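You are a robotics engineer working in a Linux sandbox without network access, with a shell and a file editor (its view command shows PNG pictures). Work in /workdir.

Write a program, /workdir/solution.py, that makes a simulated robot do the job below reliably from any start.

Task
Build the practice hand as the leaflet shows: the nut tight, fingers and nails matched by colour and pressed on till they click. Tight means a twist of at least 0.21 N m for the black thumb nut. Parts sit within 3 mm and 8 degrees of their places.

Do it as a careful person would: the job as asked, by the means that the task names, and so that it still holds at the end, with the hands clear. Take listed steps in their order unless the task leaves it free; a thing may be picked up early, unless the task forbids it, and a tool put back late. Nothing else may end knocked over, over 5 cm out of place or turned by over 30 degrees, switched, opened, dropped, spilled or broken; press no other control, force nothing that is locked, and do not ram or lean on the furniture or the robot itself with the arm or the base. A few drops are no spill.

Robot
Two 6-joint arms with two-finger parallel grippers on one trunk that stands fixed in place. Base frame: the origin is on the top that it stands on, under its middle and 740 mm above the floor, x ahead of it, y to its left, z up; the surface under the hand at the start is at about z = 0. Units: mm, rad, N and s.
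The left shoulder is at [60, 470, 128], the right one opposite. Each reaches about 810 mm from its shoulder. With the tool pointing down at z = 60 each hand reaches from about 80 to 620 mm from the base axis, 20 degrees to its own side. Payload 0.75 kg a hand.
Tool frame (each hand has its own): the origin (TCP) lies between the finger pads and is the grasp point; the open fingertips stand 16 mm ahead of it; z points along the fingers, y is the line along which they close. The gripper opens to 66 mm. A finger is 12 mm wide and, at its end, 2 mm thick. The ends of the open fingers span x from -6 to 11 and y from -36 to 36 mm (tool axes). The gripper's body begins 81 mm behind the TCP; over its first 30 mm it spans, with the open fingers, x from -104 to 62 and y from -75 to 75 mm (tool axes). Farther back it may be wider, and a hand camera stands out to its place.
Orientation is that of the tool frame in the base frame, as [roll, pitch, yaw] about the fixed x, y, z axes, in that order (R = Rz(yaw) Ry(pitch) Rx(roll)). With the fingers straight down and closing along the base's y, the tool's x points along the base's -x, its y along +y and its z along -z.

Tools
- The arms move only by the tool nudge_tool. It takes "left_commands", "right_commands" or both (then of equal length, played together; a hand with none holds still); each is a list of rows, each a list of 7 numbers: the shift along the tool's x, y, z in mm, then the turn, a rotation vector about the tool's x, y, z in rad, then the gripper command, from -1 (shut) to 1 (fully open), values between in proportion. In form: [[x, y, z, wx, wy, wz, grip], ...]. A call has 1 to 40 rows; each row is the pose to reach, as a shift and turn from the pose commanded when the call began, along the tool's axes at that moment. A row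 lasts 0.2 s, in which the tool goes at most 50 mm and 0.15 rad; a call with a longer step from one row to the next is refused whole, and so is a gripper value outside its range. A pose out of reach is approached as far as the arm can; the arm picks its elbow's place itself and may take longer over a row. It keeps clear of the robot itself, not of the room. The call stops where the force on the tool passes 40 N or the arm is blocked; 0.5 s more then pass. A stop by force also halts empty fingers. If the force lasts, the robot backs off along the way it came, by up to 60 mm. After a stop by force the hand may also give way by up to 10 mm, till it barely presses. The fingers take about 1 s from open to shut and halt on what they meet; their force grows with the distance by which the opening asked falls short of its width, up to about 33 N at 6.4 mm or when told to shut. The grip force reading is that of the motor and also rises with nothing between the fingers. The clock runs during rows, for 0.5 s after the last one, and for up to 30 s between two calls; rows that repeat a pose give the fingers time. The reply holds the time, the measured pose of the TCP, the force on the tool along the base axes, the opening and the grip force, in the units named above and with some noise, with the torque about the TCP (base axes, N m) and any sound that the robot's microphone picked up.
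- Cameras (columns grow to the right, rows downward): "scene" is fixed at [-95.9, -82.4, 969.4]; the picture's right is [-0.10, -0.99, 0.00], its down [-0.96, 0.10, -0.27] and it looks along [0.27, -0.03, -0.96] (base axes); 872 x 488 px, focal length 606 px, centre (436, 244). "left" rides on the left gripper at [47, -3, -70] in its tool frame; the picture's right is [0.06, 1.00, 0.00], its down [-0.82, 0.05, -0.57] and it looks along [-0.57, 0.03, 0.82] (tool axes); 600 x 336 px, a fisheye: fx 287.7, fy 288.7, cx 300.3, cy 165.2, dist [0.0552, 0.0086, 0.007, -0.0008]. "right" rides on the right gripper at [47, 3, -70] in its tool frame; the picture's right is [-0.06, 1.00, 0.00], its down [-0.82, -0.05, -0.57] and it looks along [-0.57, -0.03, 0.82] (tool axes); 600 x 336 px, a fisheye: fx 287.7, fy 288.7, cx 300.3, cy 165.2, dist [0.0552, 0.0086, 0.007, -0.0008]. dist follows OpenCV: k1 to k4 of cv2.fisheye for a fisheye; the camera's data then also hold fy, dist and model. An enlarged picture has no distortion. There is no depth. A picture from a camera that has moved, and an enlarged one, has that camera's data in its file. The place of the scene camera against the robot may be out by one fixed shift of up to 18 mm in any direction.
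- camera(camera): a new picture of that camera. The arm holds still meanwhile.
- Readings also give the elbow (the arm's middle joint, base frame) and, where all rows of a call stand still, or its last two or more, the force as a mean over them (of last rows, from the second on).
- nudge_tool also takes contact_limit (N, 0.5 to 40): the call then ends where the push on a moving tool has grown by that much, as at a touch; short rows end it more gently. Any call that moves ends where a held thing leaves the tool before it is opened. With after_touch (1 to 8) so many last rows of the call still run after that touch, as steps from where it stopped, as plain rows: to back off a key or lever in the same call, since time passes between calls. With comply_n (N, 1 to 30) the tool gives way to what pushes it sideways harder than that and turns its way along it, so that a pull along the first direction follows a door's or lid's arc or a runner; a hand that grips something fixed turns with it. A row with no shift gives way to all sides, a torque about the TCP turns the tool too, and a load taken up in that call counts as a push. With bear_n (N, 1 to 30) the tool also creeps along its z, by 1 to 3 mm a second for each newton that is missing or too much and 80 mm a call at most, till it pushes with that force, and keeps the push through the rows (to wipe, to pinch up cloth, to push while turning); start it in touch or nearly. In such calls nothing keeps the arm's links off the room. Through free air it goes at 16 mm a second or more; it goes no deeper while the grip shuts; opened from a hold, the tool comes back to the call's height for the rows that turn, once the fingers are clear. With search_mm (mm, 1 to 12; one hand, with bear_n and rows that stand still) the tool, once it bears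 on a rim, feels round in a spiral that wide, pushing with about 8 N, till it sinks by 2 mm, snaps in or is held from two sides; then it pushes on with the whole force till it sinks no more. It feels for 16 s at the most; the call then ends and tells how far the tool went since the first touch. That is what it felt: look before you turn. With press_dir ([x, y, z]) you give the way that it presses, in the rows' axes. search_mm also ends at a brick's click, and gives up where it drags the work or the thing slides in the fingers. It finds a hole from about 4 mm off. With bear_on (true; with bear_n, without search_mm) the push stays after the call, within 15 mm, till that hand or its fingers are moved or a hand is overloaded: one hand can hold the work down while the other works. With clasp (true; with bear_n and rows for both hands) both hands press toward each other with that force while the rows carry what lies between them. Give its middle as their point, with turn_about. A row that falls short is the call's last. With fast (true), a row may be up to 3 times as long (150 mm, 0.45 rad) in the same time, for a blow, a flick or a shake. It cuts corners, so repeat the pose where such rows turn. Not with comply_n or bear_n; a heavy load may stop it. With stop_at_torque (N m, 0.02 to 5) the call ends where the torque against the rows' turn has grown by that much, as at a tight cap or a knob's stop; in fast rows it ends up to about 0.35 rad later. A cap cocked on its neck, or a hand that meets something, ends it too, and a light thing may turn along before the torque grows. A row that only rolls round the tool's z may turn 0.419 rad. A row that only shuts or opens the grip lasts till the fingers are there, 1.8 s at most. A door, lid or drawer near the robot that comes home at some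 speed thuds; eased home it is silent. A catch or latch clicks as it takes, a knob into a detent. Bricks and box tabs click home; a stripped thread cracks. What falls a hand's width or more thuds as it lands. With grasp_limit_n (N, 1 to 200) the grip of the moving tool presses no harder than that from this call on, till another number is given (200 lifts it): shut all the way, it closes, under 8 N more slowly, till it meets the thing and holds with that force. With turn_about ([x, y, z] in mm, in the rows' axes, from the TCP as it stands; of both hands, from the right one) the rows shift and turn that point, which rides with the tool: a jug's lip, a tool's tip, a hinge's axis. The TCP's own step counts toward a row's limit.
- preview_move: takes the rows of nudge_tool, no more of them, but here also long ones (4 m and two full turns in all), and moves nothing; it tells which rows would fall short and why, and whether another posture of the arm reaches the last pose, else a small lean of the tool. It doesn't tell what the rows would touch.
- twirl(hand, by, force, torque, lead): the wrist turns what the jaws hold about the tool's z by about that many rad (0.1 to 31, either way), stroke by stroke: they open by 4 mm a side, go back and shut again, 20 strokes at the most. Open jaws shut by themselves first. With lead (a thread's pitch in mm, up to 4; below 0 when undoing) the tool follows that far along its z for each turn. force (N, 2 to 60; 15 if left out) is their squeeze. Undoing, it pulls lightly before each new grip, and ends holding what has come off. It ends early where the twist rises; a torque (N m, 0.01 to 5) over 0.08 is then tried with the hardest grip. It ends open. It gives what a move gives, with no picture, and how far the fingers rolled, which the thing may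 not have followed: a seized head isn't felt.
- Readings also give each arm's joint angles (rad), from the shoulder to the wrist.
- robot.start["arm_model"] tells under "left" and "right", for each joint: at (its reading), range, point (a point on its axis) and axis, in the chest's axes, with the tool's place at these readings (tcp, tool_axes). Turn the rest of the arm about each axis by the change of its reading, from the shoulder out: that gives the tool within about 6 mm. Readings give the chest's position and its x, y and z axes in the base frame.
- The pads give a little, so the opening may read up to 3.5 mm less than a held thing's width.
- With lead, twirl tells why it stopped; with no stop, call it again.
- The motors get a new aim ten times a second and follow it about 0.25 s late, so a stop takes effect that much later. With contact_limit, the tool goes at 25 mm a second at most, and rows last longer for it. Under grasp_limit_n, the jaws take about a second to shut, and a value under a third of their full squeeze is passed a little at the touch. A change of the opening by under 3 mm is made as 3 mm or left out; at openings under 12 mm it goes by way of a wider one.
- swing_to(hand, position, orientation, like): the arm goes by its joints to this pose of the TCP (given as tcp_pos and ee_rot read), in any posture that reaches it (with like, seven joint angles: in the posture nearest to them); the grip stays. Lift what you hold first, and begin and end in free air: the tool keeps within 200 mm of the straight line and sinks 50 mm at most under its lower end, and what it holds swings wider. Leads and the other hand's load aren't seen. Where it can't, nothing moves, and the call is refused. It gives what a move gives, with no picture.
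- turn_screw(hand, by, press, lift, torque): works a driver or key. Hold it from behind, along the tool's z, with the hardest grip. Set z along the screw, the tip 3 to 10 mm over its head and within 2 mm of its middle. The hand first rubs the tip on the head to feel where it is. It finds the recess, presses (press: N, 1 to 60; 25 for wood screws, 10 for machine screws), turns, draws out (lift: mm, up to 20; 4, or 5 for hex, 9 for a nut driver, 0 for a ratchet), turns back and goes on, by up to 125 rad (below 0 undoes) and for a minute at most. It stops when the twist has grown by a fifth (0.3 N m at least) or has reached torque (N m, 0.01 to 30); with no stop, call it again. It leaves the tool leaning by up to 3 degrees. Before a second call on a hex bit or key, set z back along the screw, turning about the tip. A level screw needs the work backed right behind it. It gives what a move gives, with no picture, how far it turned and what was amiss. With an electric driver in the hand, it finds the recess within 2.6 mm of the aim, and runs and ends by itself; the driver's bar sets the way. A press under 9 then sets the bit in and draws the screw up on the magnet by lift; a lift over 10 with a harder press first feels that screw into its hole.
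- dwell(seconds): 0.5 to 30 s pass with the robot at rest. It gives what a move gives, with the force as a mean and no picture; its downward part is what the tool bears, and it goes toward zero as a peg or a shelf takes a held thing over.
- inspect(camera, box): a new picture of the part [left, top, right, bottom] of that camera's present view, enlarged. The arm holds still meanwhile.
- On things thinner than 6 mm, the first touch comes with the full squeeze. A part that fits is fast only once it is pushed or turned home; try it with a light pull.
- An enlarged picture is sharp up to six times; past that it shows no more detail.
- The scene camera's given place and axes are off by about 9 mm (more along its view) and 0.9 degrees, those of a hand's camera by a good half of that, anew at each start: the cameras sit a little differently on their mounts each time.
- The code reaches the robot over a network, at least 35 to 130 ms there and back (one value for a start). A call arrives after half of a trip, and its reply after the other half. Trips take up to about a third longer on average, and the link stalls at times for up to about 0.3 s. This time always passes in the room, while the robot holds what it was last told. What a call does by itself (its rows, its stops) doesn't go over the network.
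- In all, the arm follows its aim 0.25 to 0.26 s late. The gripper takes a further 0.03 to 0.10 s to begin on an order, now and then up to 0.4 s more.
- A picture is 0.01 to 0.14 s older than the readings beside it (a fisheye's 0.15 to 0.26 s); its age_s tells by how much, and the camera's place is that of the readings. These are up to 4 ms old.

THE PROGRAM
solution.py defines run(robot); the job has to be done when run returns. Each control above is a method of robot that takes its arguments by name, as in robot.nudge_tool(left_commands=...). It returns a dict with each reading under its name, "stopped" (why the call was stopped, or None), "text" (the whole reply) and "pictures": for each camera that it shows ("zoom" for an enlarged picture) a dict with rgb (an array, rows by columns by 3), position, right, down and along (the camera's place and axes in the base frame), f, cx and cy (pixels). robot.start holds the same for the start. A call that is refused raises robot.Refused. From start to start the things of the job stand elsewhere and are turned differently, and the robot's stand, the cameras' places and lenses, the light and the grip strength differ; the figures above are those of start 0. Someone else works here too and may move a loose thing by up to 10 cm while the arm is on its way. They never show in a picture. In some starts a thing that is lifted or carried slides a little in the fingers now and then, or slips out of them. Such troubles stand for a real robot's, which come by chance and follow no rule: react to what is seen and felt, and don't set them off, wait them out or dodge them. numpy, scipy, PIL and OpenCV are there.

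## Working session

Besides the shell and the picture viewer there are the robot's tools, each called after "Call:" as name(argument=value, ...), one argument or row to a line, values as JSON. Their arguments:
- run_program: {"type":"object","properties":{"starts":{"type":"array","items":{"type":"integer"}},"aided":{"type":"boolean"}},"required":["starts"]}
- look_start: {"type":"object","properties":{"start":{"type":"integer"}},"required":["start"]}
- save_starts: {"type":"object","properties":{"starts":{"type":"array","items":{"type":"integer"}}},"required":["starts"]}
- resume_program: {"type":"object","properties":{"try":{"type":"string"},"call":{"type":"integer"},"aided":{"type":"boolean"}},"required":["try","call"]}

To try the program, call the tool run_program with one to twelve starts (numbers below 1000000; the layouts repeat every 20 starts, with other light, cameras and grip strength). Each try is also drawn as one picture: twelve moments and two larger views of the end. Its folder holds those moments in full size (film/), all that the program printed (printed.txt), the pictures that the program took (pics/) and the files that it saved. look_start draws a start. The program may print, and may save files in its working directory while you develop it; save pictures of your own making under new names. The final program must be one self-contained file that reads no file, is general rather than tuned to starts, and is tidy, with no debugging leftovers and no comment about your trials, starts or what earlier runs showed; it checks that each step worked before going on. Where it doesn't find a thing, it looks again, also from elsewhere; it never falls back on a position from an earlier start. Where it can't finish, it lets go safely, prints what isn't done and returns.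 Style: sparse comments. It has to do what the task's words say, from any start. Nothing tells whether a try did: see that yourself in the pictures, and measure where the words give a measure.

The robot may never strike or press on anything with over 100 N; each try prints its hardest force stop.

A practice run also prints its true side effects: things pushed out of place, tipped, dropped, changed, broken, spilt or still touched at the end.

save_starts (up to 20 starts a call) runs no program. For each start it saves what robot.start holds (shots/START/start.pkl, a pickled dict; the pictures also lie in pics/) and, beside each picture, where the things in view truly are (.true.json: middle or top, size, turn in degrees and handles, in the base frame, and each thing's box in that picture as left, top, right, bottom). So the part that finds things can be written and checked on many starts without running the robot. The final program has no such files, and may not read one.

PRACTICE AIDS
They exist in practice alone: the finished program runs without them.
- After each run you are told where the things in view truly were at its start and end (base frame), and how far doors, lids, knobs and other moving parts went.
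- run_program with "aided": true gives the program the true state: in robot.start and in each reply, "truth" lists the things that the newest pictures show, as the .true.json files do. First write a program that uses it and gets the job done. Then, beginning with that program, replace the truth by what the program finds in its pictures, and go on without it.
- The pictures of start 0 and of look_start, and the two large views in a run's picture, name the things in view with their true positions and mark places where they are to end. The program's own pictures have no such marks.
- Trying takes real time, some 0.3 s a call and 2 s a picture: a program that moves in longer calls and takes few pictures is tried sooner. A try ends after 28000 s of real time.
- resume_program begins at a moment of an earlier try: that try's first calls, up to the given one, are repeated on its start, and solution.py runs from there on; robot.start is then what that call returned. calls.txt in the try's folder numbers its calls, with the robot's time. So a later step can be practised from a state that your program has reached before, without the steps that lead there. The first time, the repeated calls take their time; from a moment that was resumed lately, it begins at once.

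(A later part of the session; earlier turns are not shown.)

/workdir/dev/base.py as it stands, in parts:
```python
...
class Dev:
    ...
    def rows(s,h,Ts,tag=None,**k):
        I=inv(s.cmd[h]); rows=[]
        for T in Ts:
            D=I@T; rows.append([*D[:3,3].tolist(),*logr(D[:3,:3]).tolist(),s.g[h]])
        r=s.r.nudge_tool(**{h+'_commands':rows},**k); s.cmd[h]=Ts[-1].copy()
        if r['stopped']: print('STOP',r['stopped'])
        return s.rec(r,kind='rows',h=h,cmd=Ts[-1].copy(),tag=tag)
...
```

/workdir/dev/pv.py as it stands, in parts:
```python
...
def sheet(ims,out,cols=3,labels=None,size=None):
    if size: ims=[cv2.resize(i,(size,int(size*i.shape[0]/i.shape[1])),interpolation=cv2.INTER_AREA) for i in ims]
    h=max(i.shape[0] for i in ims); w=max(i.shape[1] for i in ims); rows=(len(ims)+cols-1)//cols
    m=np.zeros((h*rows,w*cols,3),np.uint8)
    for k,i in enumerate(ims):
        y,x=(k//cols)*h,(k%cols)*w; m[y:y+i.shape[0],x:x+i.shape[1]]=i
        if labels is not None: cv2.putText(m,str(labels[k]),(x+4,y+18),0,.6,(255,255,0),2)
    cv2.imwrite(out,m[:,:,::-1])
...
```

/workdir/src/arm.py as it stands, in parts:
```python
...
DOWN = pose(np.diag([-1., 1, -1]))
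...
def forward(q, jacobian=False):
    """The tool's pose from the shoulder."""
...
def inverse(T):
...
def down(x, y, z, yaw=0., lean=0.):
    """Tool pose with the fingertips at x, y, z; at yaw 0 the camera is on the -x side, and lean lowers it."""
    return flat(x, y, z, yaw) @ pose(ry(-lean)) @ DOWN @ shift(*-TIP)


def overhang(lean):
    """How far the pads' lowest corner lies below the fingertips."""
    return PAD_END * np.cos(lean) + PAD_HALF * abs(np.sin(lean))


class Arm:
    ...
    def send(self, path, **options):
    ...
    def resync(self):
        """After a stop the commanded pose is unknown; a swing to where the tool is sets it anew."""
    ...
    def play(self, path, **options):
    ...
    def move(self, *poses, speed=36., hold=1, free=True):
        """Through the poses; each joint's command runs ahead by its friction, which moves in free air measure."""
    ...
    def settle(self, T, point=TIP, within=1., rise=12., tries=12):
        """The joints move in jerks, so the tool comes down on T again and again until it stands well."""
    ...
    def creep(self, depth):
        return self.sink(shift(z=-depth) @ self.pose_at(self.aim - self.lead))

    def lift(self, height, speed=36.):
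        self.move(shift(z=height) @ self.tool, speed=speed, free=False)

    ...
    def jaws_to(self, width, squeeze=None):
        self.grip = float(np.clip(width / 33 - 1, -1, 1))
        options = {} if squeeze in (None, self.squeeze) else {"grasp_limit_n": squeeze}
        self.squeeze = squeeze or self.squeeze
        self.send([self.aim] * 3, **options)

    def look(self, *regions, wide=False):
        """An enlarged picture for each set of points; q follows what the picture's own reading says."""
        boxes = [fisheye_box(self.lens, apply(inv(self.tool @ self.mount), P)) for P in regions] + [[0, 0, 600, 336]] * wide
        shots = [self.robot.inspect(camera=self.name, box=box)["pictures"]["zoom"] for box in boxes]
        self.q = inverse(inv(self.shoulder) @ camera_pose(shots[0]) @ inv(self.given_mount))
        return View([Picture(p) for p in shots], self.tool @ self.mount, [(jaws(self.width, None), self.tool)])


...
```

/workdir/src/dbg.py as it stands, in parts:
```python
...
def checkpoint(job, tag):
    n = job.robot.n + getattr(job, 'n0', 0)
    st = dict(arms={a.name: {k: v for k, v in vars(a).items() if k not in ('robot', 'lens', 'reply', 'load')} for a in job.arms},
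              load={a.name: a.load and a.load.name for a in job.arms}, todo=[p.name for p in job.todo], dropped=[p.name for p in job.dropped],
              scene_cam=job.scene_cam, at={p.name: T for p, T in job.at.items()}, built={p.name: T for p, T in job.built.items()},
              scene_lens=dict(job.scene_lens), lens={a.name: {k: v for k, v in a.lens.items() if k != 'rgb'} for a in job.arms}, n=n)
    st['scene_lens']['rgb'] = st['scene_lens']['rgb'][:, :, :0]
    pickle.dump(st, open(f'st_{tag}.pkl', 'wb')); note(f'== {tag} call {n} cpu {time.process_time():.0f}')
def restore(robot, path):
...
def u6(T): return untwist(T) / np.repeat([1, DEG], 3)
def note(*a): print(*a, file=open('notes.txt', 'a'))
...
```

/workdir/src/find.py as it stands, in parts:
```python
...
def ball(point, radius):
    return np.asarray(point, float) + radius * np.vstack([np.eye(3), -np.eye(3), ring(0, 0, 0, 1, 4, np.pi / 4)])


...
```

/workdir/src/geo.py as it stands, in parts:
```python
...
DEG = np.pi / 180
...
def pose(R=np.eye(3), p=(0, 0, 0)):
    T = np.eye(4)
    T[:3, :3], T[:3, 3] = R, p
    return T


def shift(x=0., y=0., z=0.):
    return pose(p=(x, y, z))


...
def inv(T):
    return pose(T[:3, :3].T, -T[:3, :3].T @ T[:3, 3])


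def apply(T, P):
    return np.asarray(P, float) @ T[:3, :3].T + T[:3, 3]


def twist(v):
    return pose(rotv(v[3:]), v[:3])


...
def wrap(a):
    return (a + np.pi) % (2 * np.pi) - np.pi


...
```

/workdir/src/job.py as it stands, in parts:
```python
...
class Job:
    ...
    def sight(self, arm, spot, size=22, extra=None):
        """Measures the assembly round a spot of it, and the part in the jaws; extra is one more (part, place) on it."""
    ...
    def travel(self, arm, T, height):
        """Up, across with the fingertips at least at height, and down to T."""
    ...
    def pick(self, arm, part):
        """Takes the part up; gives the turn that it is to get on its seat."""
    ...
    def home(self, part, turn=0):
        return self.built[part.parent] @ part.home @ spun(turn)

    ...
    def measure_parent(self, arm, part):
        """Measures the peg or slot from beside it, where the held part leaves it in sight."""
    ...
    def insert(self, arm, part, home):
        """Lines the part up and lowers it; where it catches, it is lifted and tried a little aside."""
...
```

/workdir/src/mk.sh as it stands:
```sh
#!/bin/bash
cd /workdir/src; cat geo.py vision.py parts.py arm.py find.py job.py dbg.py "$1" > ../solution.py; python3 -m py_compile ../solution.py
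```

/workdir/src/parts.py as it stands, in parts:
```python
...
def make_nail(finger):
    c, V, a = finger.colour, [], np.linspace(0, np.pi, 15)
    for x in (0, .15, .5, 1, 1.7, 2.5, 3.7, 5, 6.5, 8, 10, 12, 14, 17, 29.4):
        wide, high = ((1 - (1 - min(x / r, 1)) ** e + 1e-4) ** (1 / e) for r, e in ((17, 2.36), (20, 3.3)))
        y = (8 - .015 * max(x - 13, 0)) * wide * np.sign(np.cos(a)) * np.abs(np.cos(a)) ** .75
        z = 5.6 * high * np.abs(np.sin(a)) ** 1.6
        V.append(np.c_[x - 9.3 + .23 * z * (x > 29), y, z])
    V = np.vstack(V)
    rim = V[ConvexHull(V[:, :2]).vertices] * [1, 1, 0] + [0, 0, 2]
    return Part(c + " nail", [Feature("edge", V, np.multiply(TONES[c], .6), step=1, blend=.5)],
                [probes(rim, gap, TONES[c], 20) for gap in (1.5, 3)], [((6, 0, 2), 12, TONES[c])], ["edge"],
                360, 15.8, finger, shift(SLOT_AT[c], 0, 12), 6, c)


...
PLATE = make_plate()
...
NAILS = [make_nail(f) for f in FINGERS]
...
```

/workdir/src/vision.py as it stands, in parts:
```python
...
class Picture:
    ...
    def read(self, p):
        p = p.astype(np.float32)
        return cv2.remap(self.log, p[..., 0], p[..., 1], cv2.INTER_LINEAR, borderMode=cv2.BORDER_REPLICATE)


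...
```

View /workdir/v/a.png

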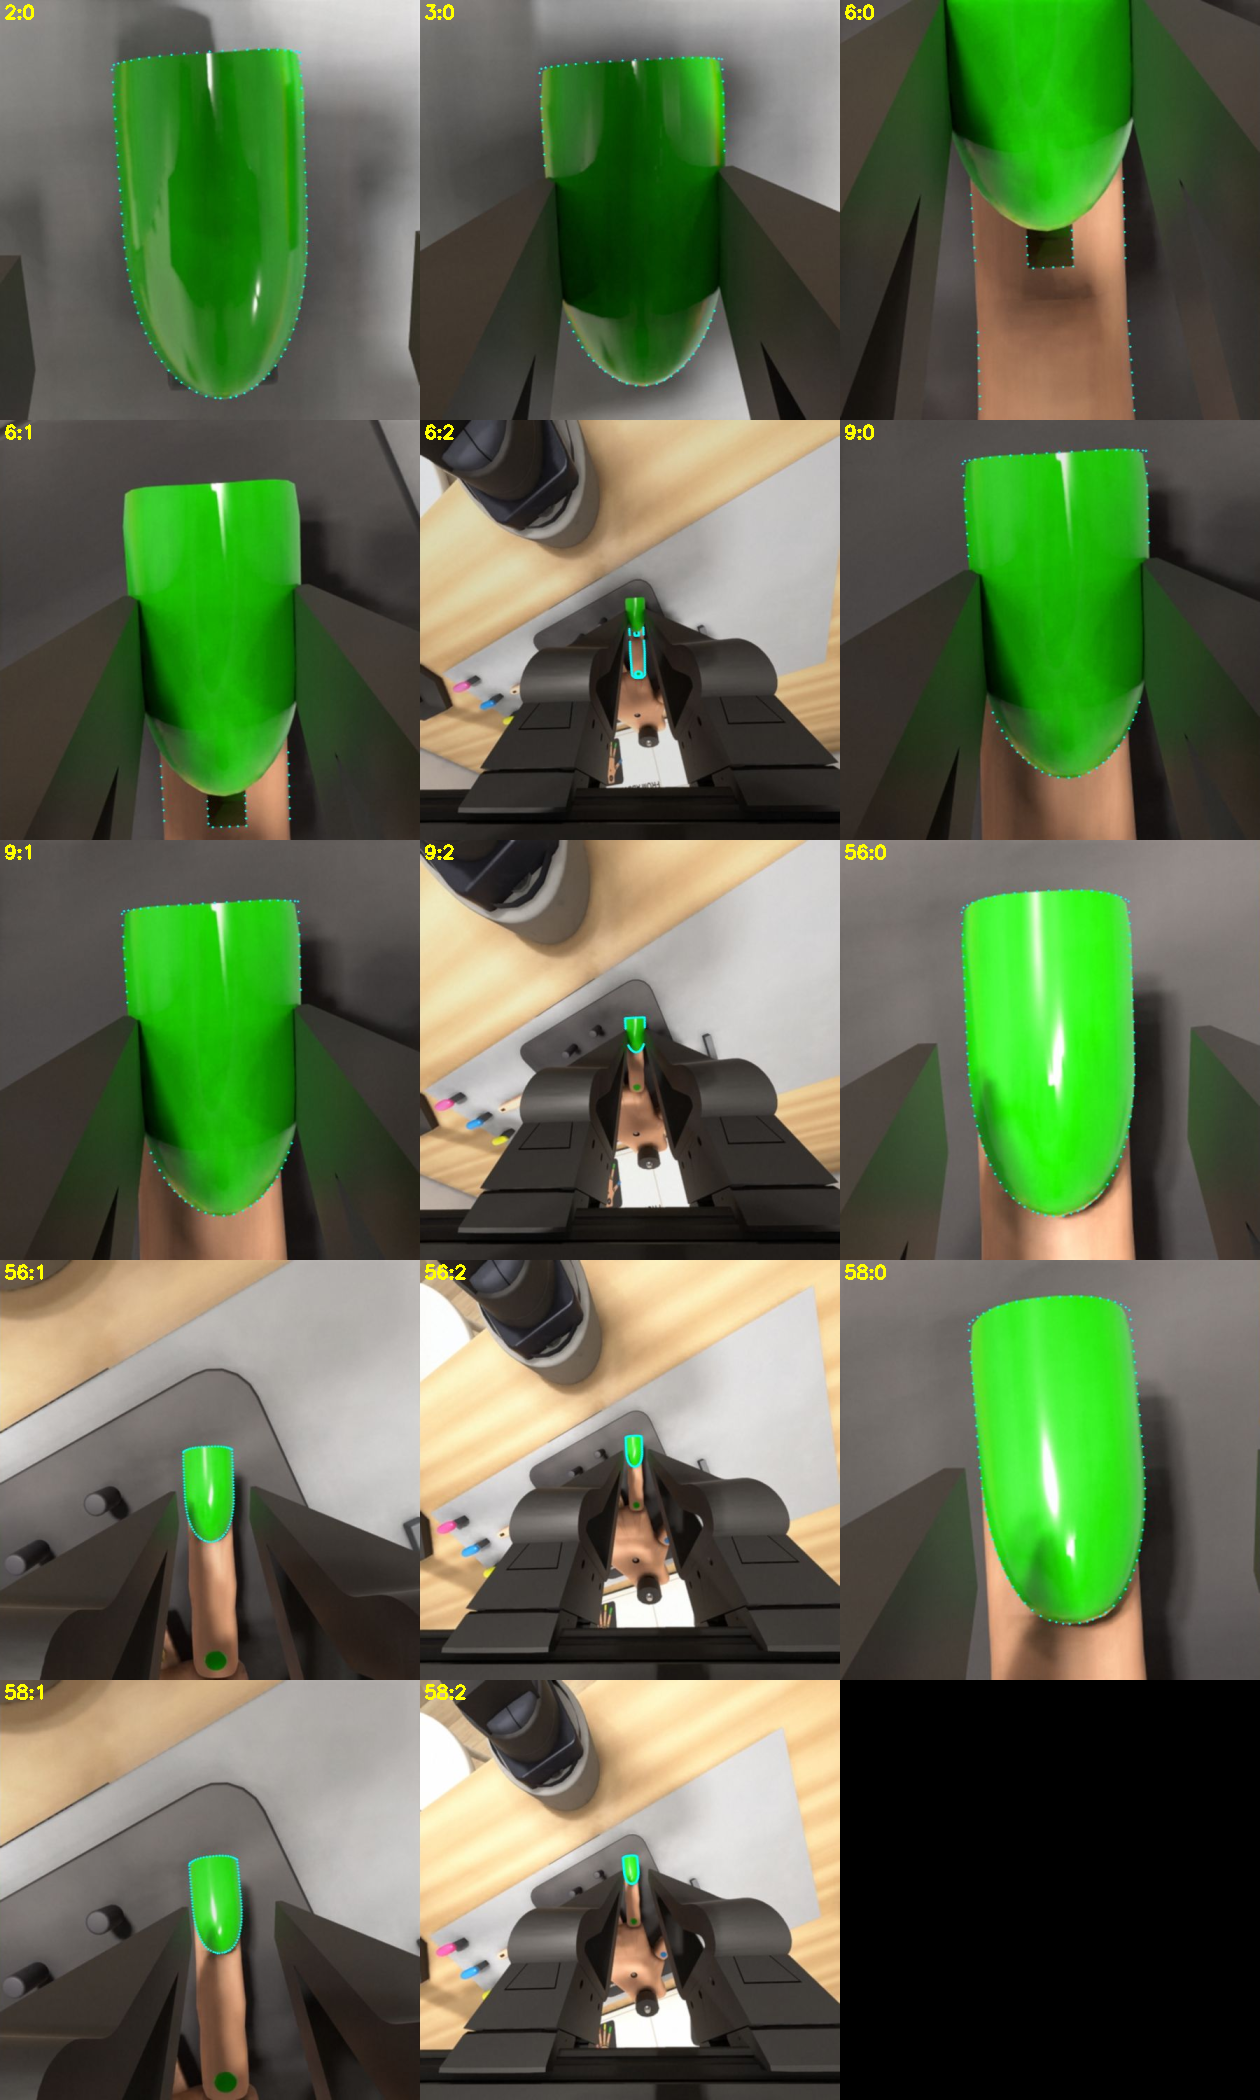

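```bash
cd /workdir; ls runs/*/cams.pkl; d=$(dirname $(ls runs/*/cams.pkl | tail -1)); ls $d/pics | grep png; cat dev/pv.py | head -30; head -c 1500 runs/039_start9/printed.txt; python3 - <<'E'
import pickle
L=pickle.load(open('/workdir/runs/039_start9/log.pkl','rb'))
for n,k,o in L[20:24]:
    print(n,{a:b for a,b in k.items() if 'commands' not in a}); print(o['text'] if isinstance(o,dict) else o)
E
```

```text
runs/034_start9/cams.pkl
runs/035_start9/cams.pkl
446_zoom.png
450_zoom.png
452_zoom.png
458_zoom.png
464_zoom.png
465_zoom.png
468_zoom.png
469_zoom.png
471_zoom.png
472_zoom.png
import pickle,sys,numpy as np,cv2
def sheet(ims,out,cols=3,labels=None,size=None):
    if size: ims=[cv2.resize(i,(size,int(size*i.shape[0]/i.shape[1])),interpolation=cv2.INTER_AREA) for i in ims]
    h=max(i.shape[0] for i in ims); w=max(i.shape[1] for i in ims); rows=(len(ims)+cols-1)//cols
    m=np.zeros((h*rows,w*cols,3),np.uint8)
    for k,i in enumerate(ims):
        y,x=(k//cols)*h,(k%cols)*w; m[y:y+i.shape[0],x:x+i.shape[1]]=i
        if labels is not None: cv2.putText(m,str(labels[k]),(x+4,y+18),0,.6,(255,255,0),2)
    cv2.imwrite(out,m[:,:,::-1])
if __name__=='__main__':
    P=pickle.load(open(sys.argv[1],'rb')); idx=eval(sys.argv[2])
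    sheet([P[i]['rgb'] for i in idx],'/workdir/v/a.png',int(sys.argv[3]),list(idx),int(sys.argv[4]) if len(sys.argv)>4 else None)
Traceback (most recent call last):
  File "solution.py", line 1543, in run
    try: globals().get('test', _run)(robot)
         ~~~~~~~~~~~~~~~~~~~~~~~~~~~^^^^^^^
  File "solution.py", line 1548, in test
    job.build()
    ~~~~~~~~~^^
  File "solution.py", line 1517, in g
    try: r = f(*a, **k)
             ~^^^^^^^^^
  File "solution.py", line 1015, in build
    self.put_on(self.right if part.colour else self.left, part)
    ~~~~~~~~~~~^^^^^^^^^^^^^^^^^^^^^^^^^^^^^^^^^^^^^^^^^^^^^^^^
  File "solution.py", line 1517, in g
    try: r = f(*a, **k)
             ~^^^^^^^^^
  File "solution.py", line 1271, in put_on
    self.insert(arm, part, self.home(part, turn))
    ~~~~~~~~~~~^^^^^^^^^^^^^^^^^^^^^^^^^^^^^^^^^^
  File "solution.py", line 1517, in g
    try: r = f(*a, **k)
             ~^^^^^^^^^
  File "solution.py", line 1314, in insert
    raise Trouble(f"the {part.name} would not go on")
<run_path>.Trouble: the blue nail would not go on
inspect {'camera': 'right', 'box': [0, 0, 600, 336]}
0.61 times; it has an f, cx and cy of its own
nudge_tool {}
t: 799.6
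left_tcp_pos: [317.8, 402.7, 252.8]
left_ee_rot: [-3.06, 0.026, -3.072]
left_force: [0.0, 0.0, -0.6]
left_torque: [0.02, -0.04, 0.03]
left_width: 43.9
left_grasp_force: 0.1
left_joint angles: [0.201, -0.335, 0.0, 1.836, 0.072, 1.593, 0.272]
left_elbow: [18.0, 478.9, 430.9]
right_tcp_pos: [145.4, 20.4, 111.5]
right_ee_rot: [-3.096, -0.155, 2.698]
right_force: [0.7, -0.2, -7.0]
right_torque: [0.32, 0.01, -0.03]
right_width: 14.0
right_grasp_force: 32.8
right_joint angles: [1.333, 0.531, 0.0, 1.201, 0.164, 1.426, 1.747]
right_elbow: [108.0, -273.0, 357.1]
right joints allow a turn about the tool's z of: [1.222, -4.712]
chest position: [-0.2, 0.2, 128.1]
chest axes: [[1.0, 0.0, 0.0], [0.0, 1.0, 0.0], [0.0, 0.0, 1.0]]
nudge_tool {}
t: 801.0
left_tcp_pos: [317.8, 402.7, 252.8]
left_ee_rot: [-3.06, 0.026, -3.072]
left_force: [0.1, -0.5, -1.1]
left_torque: [-0.01, 0.01, -0.01]
left_width: 43.9
left_grasp_force: 0.0
left_joint angles: [0.201, -0.335, 0.0, 1.836, 0.072, 1.593, 0.272]
left_elbow: [18.0, 478.9, 430.9]
right_tcp_pos: [162.6, 11.5, 80.5]
right_ee_rot: [-3.124, -0.16, 2.709]
right_force: [-0.4, 3.0, 5.0]
right_torque: [-0.34, 0.0, 0.04]
right_width: 14.0
right_grasp_force: 33.3
right_joint angles: [1.295, 0.52, 0.0, 1.323, 0.168, 1.293, 1.679]
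right_elbow: [115.1, -277.0, 359.0]
right joints allow a turn about the tool's z of: [1.222, -4.712]
chest position: [-0.2, 0.2, 128.1]
chest axes: [[1.0, 0.0, 0.0], [0.0, 1.0, 0.0], [0.0, 0.0, 1.0]]
inspect {'camera': 'right', 'box': [257, 129, 364, 139]}
5.52 times; it has an f, cx and cy of its own
```

```bash
cd /workdir; python3 - <<'E'
import sys,cv2
sys.path.insert(0,'dev'); from pv import sheet
ims=[cv2.imread(f'runs/035_start9/pics/{n}_zoom.png')[:,:,::-1] for n in (465,469,472)]
sheet(ims,'v/a.png',3,None,560)
E
```

```text
(no output)
```

View /workdir/v/a.png

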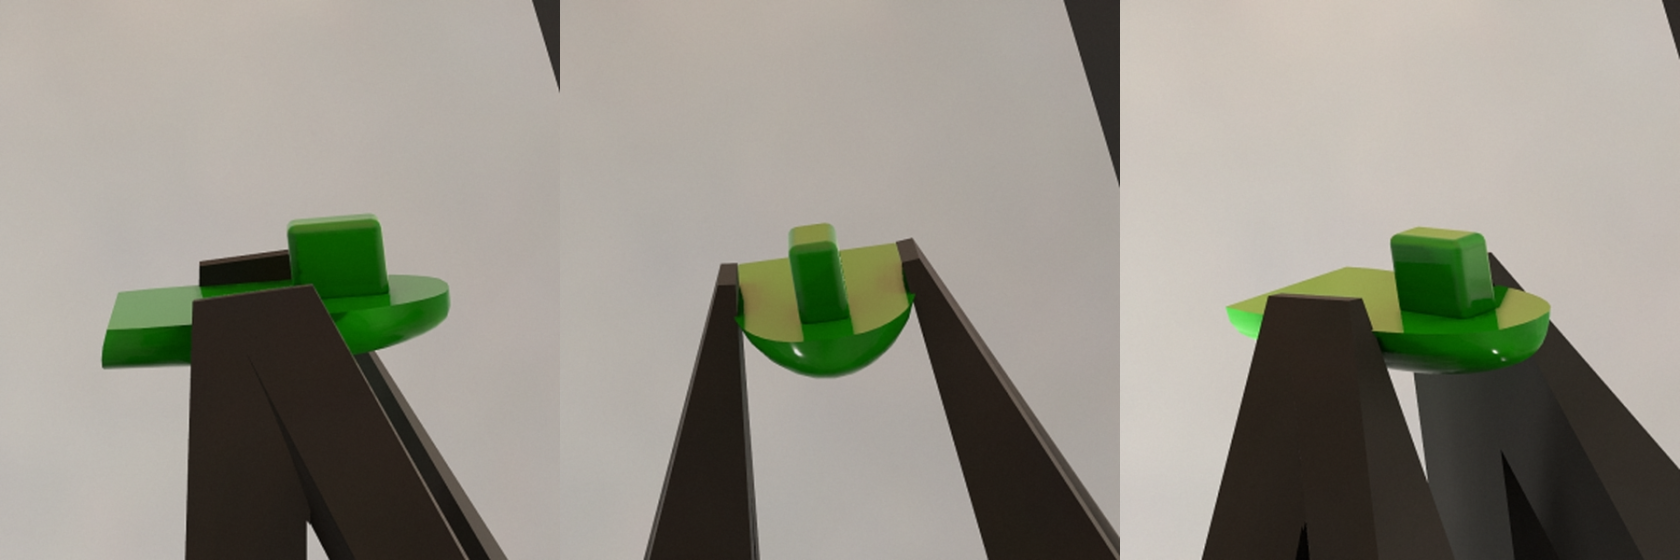

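```bash
cd /workdir; cat src/t_tip.py; python3 - <<'E'
import numpy as np
np.set_printoptions(precision=3,suppress=True,linewidth=200)
D=np.load('runs/040_start9/D.npy'); D[:,:6]*=1000; print(D)
E
```

```text
def test(robot):
    job = restore(robot, '/workdir/runs/031_start9/st_green.pkl'); arm = job.right
    arm.jaws_to(0); arm.lift(50)
    T = down(-40, -72, 18, np.pi / 2, 0)
    job.travel(arm, job.at[PLATE] @ shift(z=12) @ T, 110)
    arm.settle(job.at[PLATE] @ shift(z=6) @ T); D = []
    def rec():
        J = forward(arm.q, True); J[:3] /= 1000
        D.append(np.r_[arm.aim - arm.q, J.T @ np.r_[arm.force, arm.torque], arm.tip, arm.force])
    for k in range(7):
        arm.creep(3); arm.play([arm.aim] * 3); rec()
    a0 = arm.aim
    for k in range(24):
        arm.play([a0 + RANDOM.uniform(-1, 1, 6) * [.01, .02, .015, .04, .04, .04]] * 4); rec()
    D = np.array(D); np.save('D.npy', D)
    for j in range(6):
        c = np.polyfit(D[:, j], D[:, 6 + j], 1); print(j, c, np.std(D[:, 6 + j] - np.polyval(c, D[:, j])).round(3), c[1] / -c[0] * 1000, arm.slack[:, j] * 1000)
    arm.rest(); arm.lift(30)
[[  -0.64    -3.698    1.708   -1.255   -5.709    4.074    0.099   -1.905   -1.531    0.072    0.009   -0.001  274.054 -101.482   21.649    0.66     1.59     4.96 ]
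 [  -0.775   -0.998    5.793   -1.331  -12.554    2.      -0.07    -4.606   -2.674    0.01     0.386   -0.002  274.149 -101.178   20.85     0.15    -0.03    11.82 ]
 [  -0.891    6.053    5.929   -1.011  -16.152    1.721    0.273   -7.453   -4.852    0.007    0.173   -0.063  274.19  -101.135   20.851    0.41     1.7     18.49 ]
 [  -0.155   13.249    5.873   -2.238  -19.287    3.036    0.236   -8.586   -4.708    0.059    0.842   -0.007  274.324 -101.073   20.857   -1.03    -0.56    22.13 ]
 [  -0.52    19.965    6.555   -1.339  -23.922    4.232    0.076  -10.066   -4.783    0.02     1.509    0.039  274.366 -101.046   20.856   -2.18    -2.96    26.59 ]
 [  -0.363   26.026    8.331   -1.515  -29.576    2.497    0.183  -12.567   -5.491    0.025    2.184    0.086  274.481 -100.915   20.859   -3.85    -4.98    33.51 ]
 [  -0.395   32.951    8.707   -1.198  -33.287    2.287    0.349  -14.305   -5.831    0.051    2.768    0.052  274.621 -100.771   20.862   -5.33    -6.79    38.51 ]
 [  -9.064   23.023   -4.233  -12.563   -8.824    5.433    1.618   -7.103   -1.024    0.842    2.252    0.028  274.911 -100.702   20.909   -9.24    -7.62    19.52 ]
 [  11.895   41.806   10.821   11.546   -8.719   -2.275   -1.333  -12.215   -5.925   -0.754    1.253    0.08   274.9   -100.777   20.91    -0.01    -5.77    30.81 ]
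 [  -1.179   14.739   14.801   -7.918   -2.568    2.101    0.8     -8.617   -8.027    0.295   -1.593    0.084  274.92  -100.712   20.927    3.2      9.4     19.19 ]
 [ -12.636   29.703   -5.694  -10.148  -15.295   -2.765    1.666   -7.405   -0.568    0.886    3.088    0.113  275.422 -100.186   20.829  -10.32    -8.67    21.86 ]
 [   9.165   33.493   15.371   24.742   -2.295    2.617   -1.919  -12.508  -10.3     -1.35    -1.388   -0.201  275.704 -100.283   20.904    9.24     5.47    28.95 ]
 [   8.306   28.723   -2.392    4.28   -16.509   -4.037   -1.447   -7.093    1.483   -0.489    3.877    0.111  276.033  -97.96    20.922   -7.58   -18.58    21.13 ]
 [   0.831  -15.556   -3.42     1.819   -1.565    1.313    0.388  -16.038   -9.935   -0.172   -0.351   -0.02   277.755  -97.962   20.99    -0.81     0.3     37.3  ]
 [   4.786   26.597    5.23    19.021  -23.159   -3.634   -1.398   -9.96    -4.689   -0.906    1.406   -0.079  277.399  -94.537   20.961    0.87    -5.19    26.04 ]
 [ -12.651   45.718   17.182  -11.011   14.334   -5.932    1.643  -10.328   -7.129    0.757   -0.832    0.144  276.836  -97.713   20.682   -2.48     4.01    23.2  ]
 [  -1.106   19.798    5.772   16.08   -22.072   -5.442   -0.433   -9.653   -4.624   -0.443    1.273   -0.039  277.88   -94.963   20.954   -1.      -3.7     25.1  ]
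 [   1.131   21.67    -4.946   -1.921  -14.815    9.334   -0.3     -6.859   -0.942   -0.114    2.563    0.027  278.192  -94.731   20.957   -4.88    -9.2     19.84 ]
 [ -12.671   50.302    4.623  -16.135    9.942    1.743    1.865  -11.053   -6.175    0.739    0.266    0.055  278.331  -94.74    20.907   -5.06     0.35    26.44 ]
 [  -7.963   49.401   10.991    9.608    5.772    0.124    0.286  -10.495   -4.557   -0.199    0.963   -0.08   278.285  -94.774   20.903   -3.97    -5.64    25.53 ]
 [   3.034   29.497   18.608   13.089   -1.836   -7.594   -0.844  -12.837  -10.993   -0.797   -1.834   -0.004  278.184  -94.864   20.806    7.42     8.47    28.88 ]
 [   4.912   44.35    12.053   19.284  -26.087   -0.974   -1.362  -15.887   -9.142   -0.926    0.891   -0.043  278.518  -94.629   21.077    2.15    -2.72    39.69 ]
 [  10.148   45.689    3.709   16.985   16.052    0.166   -2.253   -8.671   -4.45    -0.943    0.278   -0.002  276.061  -95.673   20.832    2.82    -5.67    20.32 ]
 [   0.831  -15.556   -3.42     1.819   -1.565    1.313   -0.457  -17.2    -11.799   -0.337   -1.134   -0.005  275.762  -95.625   20.838    2.92     2.7     39.09 ]
 [   5.908   46.022    7.722   -4.347  -22.302    2.884   -0.197  -12.695   -4.399   -0.096    2.858    0.071  276.159  -95.771   20.824   -5.16    -9.02    34.32 ]
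 [ -18.152   38.833   17.447  -27.964   -0.817   -8.835    3.158  -10.576   -6.024    1.543    0.506    0.229  275.688  -95.732   20.891   -7.53     3.07    26.11 ]
 [  -9.436   30.003   26.616  -11.754    7.995   -6.988    2.039  -11.63   -11.041    0.764   -2.573    0.103  275.606  -95.956   20.864    2.53    14.06    24.93 ]
 [  -6.549   31.518   20.404    3.974  -27.073   -5.109    0.875  -13.914   -8.999    0.054    0.145   -0.013  275.931  -95.945   20.918   -0.58     3.09    34.12 ]
 [  -0.591   19.96     0.477   -6.479   -8.196    1.341    0.399   -4.959    0.012    0.274    1.872    0.04   275.933  -95.907   20.889   -6.38    -8.61    13.59 ]
 [  -1.641   31.5      8.447    2.595    6.125   -0.756    0.05    -7.642   -3.841   -0.126    0.32    -0.039  275.97   -95.937   20.887   -1.69    -2.8     18.08 ]
 [   3.366   24.443   15.557   11.146    8.26    -6.207   -0.399   -9.877   -9.007   -0.527   -1.846   -0.029  275.7    -96.098   20.899    6.17     8.31    21.62 ]]
```

```bash
cd /workdir/src; sed -i 's/V.append(np.c_\[x - 9.3 + /V.append(np.c_[x - 8.8 + /' parts.py
cat > t_ins.py <<'E'
def test(robot):
    job = restore(robot, '/workdir/runs/031_start9/st_green.pkl'); arm = job.right; part = NAILS[1]
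    globals()['grips'] = lambda p, d: [(down(2.5, 0, overhang(0) - 1.0, np.pi, 0), 0, 0)]
    job.pick(arm, part); job.measure_parent(arm, part); home = job.home(part); mouth = home[:3, 3]
    def where(): return apply(inv(job.at[PLATE] @ home) @ arm.tool @ arm.held, (0, 0, -6)) + [0, 0, 6]
    def fr(): return (job.at[PLATE] @ home)[:3, :3].T @ arm.force
    checkpoint(job, 'held')
    for trial, peck in enumerate([(0, 0), (.8, .5), (-.7, .6), (.5, -.7), (-.8, -.6), (0, 0), (1, 0), (0, .8)]):
        for clear, within in ((10, None), (2.5, 1), (2.5, .45)):
            seat = job.at[PLATE] @ home @ shift(*peck) @ inv(arm.held); point = apply(arm.held, (0, 0, -6))
            hover = shift(z=6 + clear) @ seat
            if within: arm.settle(hover, point, within)
            else: job.travel(arm, hover, 112)
            if within != .45: job.sight(arm, mouth)
        free = arm.force[2]; note('T', trial, peck, where(), fr(), 'held', u6(DOWN @ arm.held))
        for _ in range(12):
            arm.creep(.9); note('T  creep', where(), fr())
            if arm.force[2] > max(free, 4.5) + 3.5 or where()[2] < 3: break
        if where()[2] > 4:
            if trial % 2 == 0:
                a0 = arm.aim
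                for r in (1, 1.5, 2, 2.5, 3, 3.5, 4, 4.5):
                    for half in (0, 1):
                        arm.play([a0 + np.r_[0, 0, 0, np.cos(a), np.sin(a), 0] * r / 216 for a in (half + np.arange(1, 7) / 6) * np.pi])
                        note('T  turn', r, where(), fr())
                        if where()[2] < 4.6: break
                    if where()[2] < 4.6: break
                arm.play([a0] * 2)
            else:
                r = arm.send([arm.aim] * 2, bear_n=9, search_mm=2); arm.aim, arm.adrift = arm.q + arm.slack.mean(0), True
                note('T  search', where(), fr(), r['t'])
        note('T end', where(), fr())
        arm.lift(14, 4); arm.resync()
E
./mk.sh t_ins.py
```

```text
(no output)
```

Call:
resume_program(
  try="031_start9",
  call=391,
)

```text
start 9: the program ran to its end; ended at 1161 s after 228 calls; force stops 0; side effects: ph nail green is still touched; picture: runs/041_start9/film.png
truly, at the start (base frame, mm): black trainer plate middle [231.0, -41.0, 44.0], turned -90.0 degrees; pink wrist block middle [110.0, 251.0, 18.0], turned -155.0 degrees; practice palm middle [275.0, 179.0, 19.0], turned -90.0 degrees; wrist washer middle [233.0, 94.0, 17.0], turned -90.0 degrees; black thumb nut middle [163.0, 93.0, 16.0], turned -90.0 degrees; practice thumb middle [287.0, -198.0, 16.0], turned 58.0 degrees; index finger middle [131.0, -207.0, 16.0], turned 24.0 degrees; middle finger middle [340.0, -211.0, 16.0], turned 8.0 degrees; ring finger middle [183.0, -209.0, 16.0], turned -8.0 degrees; little finger middle [235.0, -200.0, 16.0], turned -24.0 degrees; blue false nail middle [185.0, -304.0, 22.0], turned 58.0 degrees; green false nail middle [339.0, -302.0, 22.0], turned 24.0 degrees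; yellow false nail middle [235.0, -302.0, 22.0], turned 8.0 degrees; orange false nail middle [288.0, -301.0, 22.0], turned -8.0 degrees; pink false nail middle [133.0, -304.0, 22.0], turned -24.0 degrees; teal face towel middle [375.0, 419.0, 22.0], its own corners [[468.0, 492.0, 5.0], [379.0, 391.0, 3.0], [439.0, 387.0, 14.0], [277.0, 532.0, 3.0]], 24% lying open
truly, at the end (base frame, mm): black trainer plate middle [229.0, -41.0, 44.0], turned -89.0 degrees; pink wrist block middle [296.0, -40.0, 28.0], turned 91.0 degrees; practice palm middle [263.0, -32.0, 49.0], turned -89.0 degrees; wrist washer middle [314.0, -39.0, 61.0], turned -90.0 degrees; black thumb nut middle [314.0, -39.0, 69.0], turned 64.0 degrees; practice thumb middle [256.0, 25.0, 50.0], turned -89.0 degrees; index finger middle [182.0, 5.0, 50.0], turned -89.0 degrees; middle finger middle [339.0, -209.0, 16.0], turned 8.0 degrees; ring finger middle [182.0, -207.0, 16.0], turned -8.0 degrees; little finger middle [234.0, -198.0, 16.0], turned -24.0 degrees; blue false nail middle [184.0, -302.0, 22.0], turned 58.0 degrees; green false nail middle [151.0, 20.0, 60.0], turned -89.0 degrees; yellow false nail middle [235.0, -300.0, 22.0], turned 8.0 degrees; orange false nail middle [288.0, -300.0, 22.0], turned -8.0 degrees; pink false nail middle [132.0, -302.0, 22.0], turned -24.0 degrees; hand parts board middle [233.0, -40.0, 11.0], turned -90.0 degrees
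```

```bash
cd /workdir; grep -E "^T|picked|  #|STOP|EXC|^==" runs/041_start9/notes.txt | cut -c1-260
```

```text
picked green nail width 14.0 tip in part [ 3.7  -0.03  0.41] tilt 2.6 camera x 1.0
== held call 410 cpu 3
T 0 (0, 0) [-0.3   0.53  6.61] [ 0.99 -7.68  7.05] held [  0.5   -0.   -15.95   2.47   1.98 179.76]
T  creep [-0.3   0.53  6.51] [ 1.52 -7.13  6.06]
T  creep [-0.21  0.57  6.11] [ 0.13 -6.72  8.44]
T  creep [-0.34  0.57  5.92] [ 1.37 -7.82  8.86]
T  creep [-0.34  0.57  5.82] [ 0.48 -8.83 12.16]
T  turn 1 [-0.31  0.59  5.81] [-1.56  5.58  4.55]
T  turn 1 [-0.14  0.31  5.21] [ 1.64 -6.71 10.15]
T  turn 1.5 [-0.1   0.3   5.22] [ 0.49 -0.71  6.71]
T  turn 1.5 [0.01 0.33 5.13] [ 0.58 -4.24  8.93]
T  turn 2 [-0.07  0.32  5.22] [ 0.17 -0.21  4.6 ]
T  turn 2 [-0.04  0.29  5.13] [ 0.32 -7.41  8.45]
T  turn 2.5 [0.02 0.34 5.12] [1.42 0.67 5.41]
T  turn 2.5 [0.05 0.19 4.94] [-1.55  2.23  7.17]
T  turn 3 [0.12 0.21 5.  ] [ 1.3  -3.09  6.03]
T  turn 3 [0.06 0.23 4.92] [-4.23 10.05  0.01]
T  turn 3.5 [0.1 0.2 4.9] [ 1.31 -2.63  7.53]
T  turn 3.5 [0.14 0.11 4.84] [  0.44 -11.25  10.97]
T  turn 4 [0.13 0.26 4.88] [ 0.85 -0.25  4.11]
T  turn 4 [0.22 0.13 4.75] [-2.   -2.53  7.8 ]
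T  turn 4.5 [0.21 0.28 4.9 ] [0.4  3.34 0.98]
T  turn 4.5 [0.25 0.25 4.56] [-1.42  1.19  6.38]
T end [0.32 0.2  4.55] [-2.22  7.13  2.54]
T 1 (0.8, 0.5) [0.47 0.18 8.14] [ 1.27 -6.63  5.  ] held [  0.5    0.02 -15.56  -0.21   3.26 179.46]
T  creep [0.47 0.18 7.84] [ 0.55 -5.95  4.3 ]
T  creep [0.48 0.39 7.14] [ 1.28 -6.4   5.6 ]
T  creep [0.48 0.35 6.94] [ 0.75 -5.43  5.6 ]
T  creep [0.34 0.17 6.64] [ 0.92 -6.12  7.6 ]
T  creep [0.43 0.21 6.14] [ 1.24 -5.87  9.3 ]
  # 70 nudge_tool the right tool went since the first touch: [-1.4, 0.8, -3.1]
T  search [ 2.   -0.05  3.  ] [-5.22  2.08 12.21] 888.8
T end [ 2.   -0.05  3.  ] [-5.22  2.08 12.21]
T 2 (-0.7, 0.6) [-0.62  0.54  9.46] [-0.09 -4.88  3.6 ] held [  0.84   0.04 -13.61 -15.99   3.77 178.66]
T  creep [-0.43  0.61  9.16] [-0.31 -3.03  4.6 ]
T  creep [-0.24  0.11  8.57] [-0.18 -4.38  3.1 ]
T  creep [-0.09  0.28  8.27] [-0.15 -0.48  3.3 ]
T  creep [-0.09  0.28  8.07] [-0.3  -2.81  5.2 ]
T  creep [0.   0.31 7.77] [-0.05 -1.84  5.6 ]
T  creep [0.16 0.44 7.48] [-0.25 -2.14  6.6 ]
T  creep [0.15 0.21 6.58] [-0.19 -2.86  8.  ]
T  creep [0.15 0.19 6.38] [-1.37  0.33  7.79]
T  creep [0.35 0.25 5.39] [ 0.31 -6.   12.3 ]
T  turn 1 [0.28 0.29 5.41] [ 0.32 -4.92  9.9 ]
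T  turn 1 [0.32 0.19 5.41] [-1.37  1.09  8.69]
T  turn 1.5 [0.35 0.21 5.39] [-1.14  9.91  3.39]
T  turn 1.5 [0.34 0.19 5.31] [-1.37  3.78  6.49]
T  turn 2 [0.32 0.19 5.31] [-1.34 10.37  4.69]
T  turn 2 [0.39 0.07 5.32] [-1.39  5.17  5.89]
T  turn 2.5 [0.39 0.25 5.3 ] [-0.83  9.93  3.29]
T  turn 2.5 [0.38 0.03 5.25] [-1.36  5.62  5.99]
T  turn 3 [0.39 0.12 5.19] [0.99 1.94 7.71]
T  turn 3 [0.32 0.05 5.23] [-3.16  8.76  3.58]
T  turn 3.5 [0.36 0.13 5.18] [0.78 0.34 7.51]
T  turn 3.5 [ 0.3  -0.03  5.24] [-3.59 10.1   3.18]
T  turn 4 [0.31 0.14 5.16] [-0.68  2.34  8.  ]
T  turn 4 [0.33 0.04 5.13] [-2.77  9.14  2.88]
T  turn 4.5 [0.37 0.13 5.19] [-0.42  2.76  7.1 ]
T  turn 4.5 [ 0.33 -0.05  5.07] [-3.28  5.05  5.78]
T end [0.41 0.01 5.06] [-1.6   4.87  6.39]
T 3 (0.5, -0.7) [ 0.63 -0.79  8.24] [ 0.44 -3.8   4.81] held [  0.98   0.01 -13.77 -16.98   3.15 178.52]
T  creep [1.18 0.06 7.43] [-0.02 -2.15  6.  ]
T  creep [1.29 0.07 7.14] [-0.33  4.96  5.39]
T  creep [ 1.32 -0.04  6.94] [-1.28  3.6   5.39]
T  creep [1.21 0.23 6.74] [0.04 2.73 6.5 ]
T  creep [1.11 0.18 6.23] [-1.71 -4.44 11.39]
  # 125 nudge_tool the right tool went since the first touch: [-0.3, -0.3, -1.2]
T  search [ 1.33 -0.14  4.87] [-6.49  1.58 11.69] 980.4
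T end [ 1.33 -0.14  4.87] [-6.49  1.58 11.69]
T 4 (-0.8, -0.6) [-0.78 -0.37  9.79] [ 1.44 -3.07  4.41] held [  1.11  -0.04 -13.4  -20.28   3.17 177.88]
T  creep [-0.96 -0.25  7.98] [0.97 0.73 4.31]
T  creep [-0.9  -0.08  7.48] [0.22 3.89 4.4 ]
T  creep [-0.92 -0.01  6.78] [0.53 1.53 5.7 ]
T  creep [-0.66 -0.15  6.19] [ 0.2  -3.78  7.4 ]
T  creep [-0.66 -0.16  5.99] [-0.85  2.49  9.29]
T  turn 1 [-0.77 -0.04  5.61] [0.19 4.96 8.3 ]
T  turn 1 [-0.82 -0.17  5.61] [-2.38  7.04  7.08]
T  turn 1.5 [-0.76 -0.1   5.59] [0.56 3.28 8.3 ]
T  turn 1.5 [-0.82 -0.14  5.6 ] [-2.14 13.93  3.58]
T  turn 2 [-0.82 -0.14  5.6 ] [-0.98 13.22  2.29]
T  turn 2 [-0.74 -0.27  5.43] [-1.13  6.37  7.39]
T  turn 2.5 [-0.75 -0.21  5.39] [-0.5  11.48  4.79]
T  turn 2.5 [-0.79 -0.29  5.43] [-1.29  6.74  8.59]
T  turn 3 [-0.73 -0.18  5.39] [ 0.42 14.01  2.89]
T  turn 3 [-0.78 -0.37  5.42] [-1.78  9.33  3.98]
T  turn 3.5 [-0.71 -0.17  5.39] [0.41 7.64 5.5 ]
T  turn 3.5 [-0.67 -0.4   5.34] [-1.26  6.73  4.29]
T  turn 4 [-0.67 -0.3   5.28] [-0.    0.67  8.9 ]
T  turn 4 [-0.68 -0.5   5.33] [-4.12 14.53  3.97]
T  turn 4.5 [-0.7  -0.35  5.37] [0.83 8.46 5.7 ]
T  turn 4.5 [-0.65 -0.49  5.26] [-1.72  2.02  5.59]
T end [-0.64 -0.49  5.27] [ 0.05 -1.03  8.2 ]
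T 5 (0, 0) [-0.34 -0.3   9.44] [ 1.57 -2.59  4.01] held [  1.11   0.   -13.32 -20.64   2.82 178.  ]
T  creep [-0.46 -0.22  7.73] [ 0.24 -0.65  4.7 ]
T  creep [-0.6  -0.23  6.53] [ 0.55 -4.09  6.3 ]
T  creep [-0.48 -0.19  6.44] [ 1.21 -0.15  5.91]
T  creep [-0.49 -0.42  5.94] [ 0.17 -2.41  9.1 ]
  # 174 nudge_tool the right tool went since the first touch: [-0.4, 0.2, -0.7]
T  search [ 0.3  -0.51  5.25] [-1.26  3.3  12.07] 1064.0
T end [ 0.3  -0.51  5.25] [-1.26  3.3  12.07]
T 6 (1, 0) [0.64 0.2  8.4 ] [ 0.86 -1.91  4.8 ] held [  1.12   0.01 -13.32 -20.88   2.55 178.04]
T  creep [0.71 0.05 7.62] [ 0.69 -2.84  5.4 ]
T  creep [0.71 0.08 7.41] [-0.32 -1.95  5.2 ]
T  creep [ 0.66 -0.06  7.11] [ 0.03 -2.03  6.2 ]
T  creep [0.83 0.05 6.03] [ 1.48 -5.86  8.71]
T  turn 1 [0.83 0.05 5.63] [0.14 6.44 4.3 ]
T  turn 1 [ 0.87 -0.04  5.63] [-0.39 -1.55  7.8 ]
T  turn 1.5 [0.83 0.05 5.63] [0.23 8.1  3.31]
T  turn 1.5 [ 0.87 -0.04  5.63] [-0.21  3.82  7.3 ]
T  turn 2 [0.86 0.04 5.54] [ 0.34  4.27 10.4 ]
T  turn 2 [ 0.82 -0.1   5.65] [ 0.05 -1.26  4.7 ]
T  turn 2.5 [0.8  0.06 5.51] [-0.37  1.81  9.7 ]
T  turn 2.5 [ 0.83 -0.1   5.54] [-1.17  6.45  6.  ]
T  turn 3 [ 0.78 -0.08  5.53] [-0.37  4.51  6.4 ]
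T  turn 3 [ 0.78 -0.11  5.56] [-1.28  0.67  5.09]
T  turn 3.5 [0.73 0.02 5.52] [0.86 0.15 8.21]
T  turn 3.5 [ 0.73 -0.14  5.55] [-1.51  4.68  3.89]
T  turn 4 [ 0.84 -0.03  5.51] [ 0.79 -2.58  7.9 ]
T  turn 4 [ 0.56 -0.14  5.29] [-2.24 11.74  3.99]
T  turn 4.5 [ 0.5  -0.01  5.29] [0.53 5.96 8.81]
T  turn 4.5 [ 0.55 -0.2   5.24] [-2.11 11.46  2.39]
T end [ 0.58 -0.19  5.25] [-0.02 -1.4   7.7 ]
T 7 (0, 0.8) [-0.53  0.81  6.95] [ 0.53 -8.74  4.71] held [  1.11   0.02 -13.28 -21.04   2.33 178.07]
T  creep [-0.53  0.81  6.85] [-0.11 -4.03  4.8 ]
T  creep [-0.49  0.72  6.75] [-0.   -5.38  7.  ]
T  creep [-0.5   0.68  6.46] [ 1.25 -4.22  7.71]
T  creep [-0.54  0.77  6.35] [-0.15 -4.25  8.7 ]
  # 226 nudge_tool the right tool went since the first touch: [-1.1, 0.6, -0.4]
T  search [0.98 0.3  5.23] [-4.67  2.75 11.89] 1157.8
T end [0.98 0.3  5.23] [-4.67  2.75 11.89]
```

```bash
cd /workdir; cat > dev/k2.py <<'E'
import pickle,sys,numpy as np
src=''.join(open(f'/workdir/src/{n}.py').read() for n in ('geo','vision','parts','arm')); exec(src)
np.set_printoptions(precision=3,suppress=True,linewidth=200)
st=pickle.load(open('/workdir/runs/031_start9/st_green.pkl','rb')); L=pickle.load(open('/workdir/runs/041_start9/log.pkl','rb'))
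sh=shift(60,-470,128); A=forward(st['arms']['right']['aim']); rows=[]
for n,k,o in L[1:]:
    if 'bear_n' in k: break
    if n=='nudge_tool' and 'right_commands' in k:
        A=A@twist(np.array(k['right_commands'][-1][:6])); aim=inverse(A)
        q=inverse(inv(sh)@pose(Rot.from_euler('xyz',o['right_ee_rot']).as_matrix(),o['right_tcp_pos']))
        rows.append(np.r_[q,wrap(aim-q),o['right_force'],o['right_torque']])
R=np.array(rows); print(len(R))
for mode in ('pinv3x6','first3','full'):
    X=[];Y=[]
    for r in R:
        J=forward(r[:6],True); J[:3]/=1000
        M={'pinv3x6':np.linalg.pinv(J[:3].T),'first3':np.c_[np.linalg.inv(J[:3,:3].T),np.zeros((3,3))],'full':np.linalg.inv(J.T)[:3]}[mode]
        X.append(np.c_[-M*r[6:12],M]); Y.append(r[12:15])
    X=np.vstack(X);Y=np.ravel(Y); c=np.linalg.lstsq(X,Y,rcond=None)[0]; print(mode,c,np.std(X@c-Y))
for r in R[-22:]: print((r[6:12]*1000).round(1),r[12:15],r[15:])
E
python3 dev/k2.py
```

```text
51
pinv3x6 [ 77.315 107.474 476.716 142.756 286.323   0.      0.072  -8.82    5.18   -0.426 -12.049  -0.   ] 3.1651859504847506
first3 [ 98.077 108.506 146.208   0.      0.      0.     -0.012  -3.312  -2.462   0.      0.      0.   ] 3.5371638421552034
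full [  195.234    80.43     74.64  -2035.192   135.457   -59.369    -1.649    -6.228    -5.367    -7.936    -3.538     1.885] 3.120849482728592
[ 1.4 -6.6 -2.7  9.  -1.6  1.7] [2.6 7.  8.4] [-0.44 -0.03  0.  ]
[ 0.4 -6.9 -2.3 -9.9 -2.2  1.2] [-1.6  0.   5.4] [-0.22  0.19 -0.08]
[ 2.2 -6.8 -3.   9.3 -0.6  1.9] [ 0.5 -2.6  7.2] [-0.02 -0.14  0.05]
[-3.4 -7.1 -2.7 -3.4 -1.3 -5.9] [0.  3.4 6. ] [-0.31  0.16 -0.02]
[ 0.3 -6.9 -3.  15.8 -0.9 -3. ] [ -0.1 -10.9   0.1] [ 0.3  -0.2   0.05]
[-3.8 -7.1 -3.1 -4.7 -0.8 -0.6] [-0.2  3.   7.5] [-0.3   0.2  -0.08]
[ 0.9 -6.2 -4.5 16.5  1.6 -0. ] [ 4.  10.6 10.9] [-0.43 -0.04  0.03]
[-5.2 -7.6 -2.4 -4.  -1.9 -2.7] [-0.7  0.6  4.1] [-0.27  0.18 -0.03]
[ 2.7 -7.  -3.3 14.2  0.3  0.9] [2.8 1.6 7.8] [-0.15 -0.12  0.05]
[ -3.4  -8.2  -1.1 -10.9  -3.2   0.2] [-1.7 -2.9  1. ] [-0.21  0.18 -0.06]
[ 4.1 -7.6 -2.7 13.  -0.6  3.2] [ 0.8 -1.6  6.4] [-0.03 -0.18  0.01]
[ 2.6 -7.9 -2.4 -4.6 -0.7 -1.1] [-0.8 -7.4  2.6] [0.25 0.02 0.02]
[ -1.4 -46.2  -1.   -1.5  -2.4   3.6] [ 2.5 15.3 -1.8] [-0.35 -0.01  0.03]
[  1.9 -42.2   7.5  -0.4  -7.8   0.3] [ 2.4 16.1  0.6] [-0.3   0.17 -0.04]
[  3.2 -12.7  -1.3  -4.5  -2.2   1.6] [1.9 8.3 6.5] [-0.3   0.13 -0.06]
[  1.5 -10.7   3.   -3.3  -5.1   2.1] [0.9 3.7 4.3] [-0.29  0.15  0.  ]
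[ 1.3 -9.2 -3.4  0.3  2.7  0.2] [1.4 6.6 5. ] [-0.31  0.16 -0.04]
[ 1.3 -8.7 -2.3  0.3  1.   0.2] [1.8 5.7 4.3] [-0.28  0.13 -0.03]
[ 1.2 -7.8 -3.2  0.3  1.  -0. ] [1.3 6.4 5.6] [-0.29  0.15 -0.04]
[ 1.  -5.7 -4.3  0.8  1.9 -0.4] [1.4 5.3 5.6] [-0.31  0.15  0.  ]
[ 1.4 -5.6 -2.4  0.8 -0.1 -0. ] [1.5 6.  7.6] [-0.33  0.11  0.01]
[ 1.2 -5.2 -1.8  0.8 -1.1 -0.2] [1.1 5.9 9.3] [-0.32  0.18 -0.02]
```

```bash
cd /workdir/src; cat > t_ins.py <<'E'
def test(robot):
    job = restore(robot, '/workdir/runs/041_start9/st_held.pkl'); arm = job.right; part = NAILS[1]; L = job.left
    home = job.home(part); mouth = home[:3, 3]
    def where(): return apply(inv(job.at[PLATE] @ home) @ arm.tool @ arm.held, (0, 0, -6)) + [0, 0, 6]
    ims = []
    def side(tag):
        H = job.at[PLATE] @ home
        v = L.look(ball(apply(H, (3, 0, 3)), 15)); ims.append((tag, np.clip(np.exp(v.pictures[0].log) - 12, 0, 255).astype(np.uint8)))
        pickle.dump(ims, open('side.pkl', 'wb')); note('T', len(ims) - 1, tag, where(), arm.force[2])
    H = job.at[PLATE] @ home
    L.jaws_to(44)
    job.travel(L, H @ down(0, -70, 40, np.pi / 2, 50 * DEG), 130); L.move(H @ down(0, -50, 6, np.pi / 2, 50 * DEG))
    checkpoint(job, 'watch')
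    for trial, peck in enumerate([(0, 0), (0, 0)]):
        for clear, within in ((10, None), (2.5, 1), (2.5, .3)):
            seat = job.at[PLATE] @ home @ shift(*peck) @ inv(arm.held); point = apply(arm.held, (0, 0, -6))
            hover = shift(z=6 + clear) @ seat
            if within: arm.settle(hover, point, within, tries=20)
            else: job.travel(arm, hover, 112)
            if within != .3: job.sight(arm, mouth)
        side('hover')
        for _ in range(12):
            arm.creep(1.2)
            if where()[2] < 6.8: side('creep')
            if arm.force[2] > 13 or where()[2] < 2: break
        arm.lift(14, 4); arm.resync()
E
./mk.sh t_ins.py
```

```text
(no output)
```

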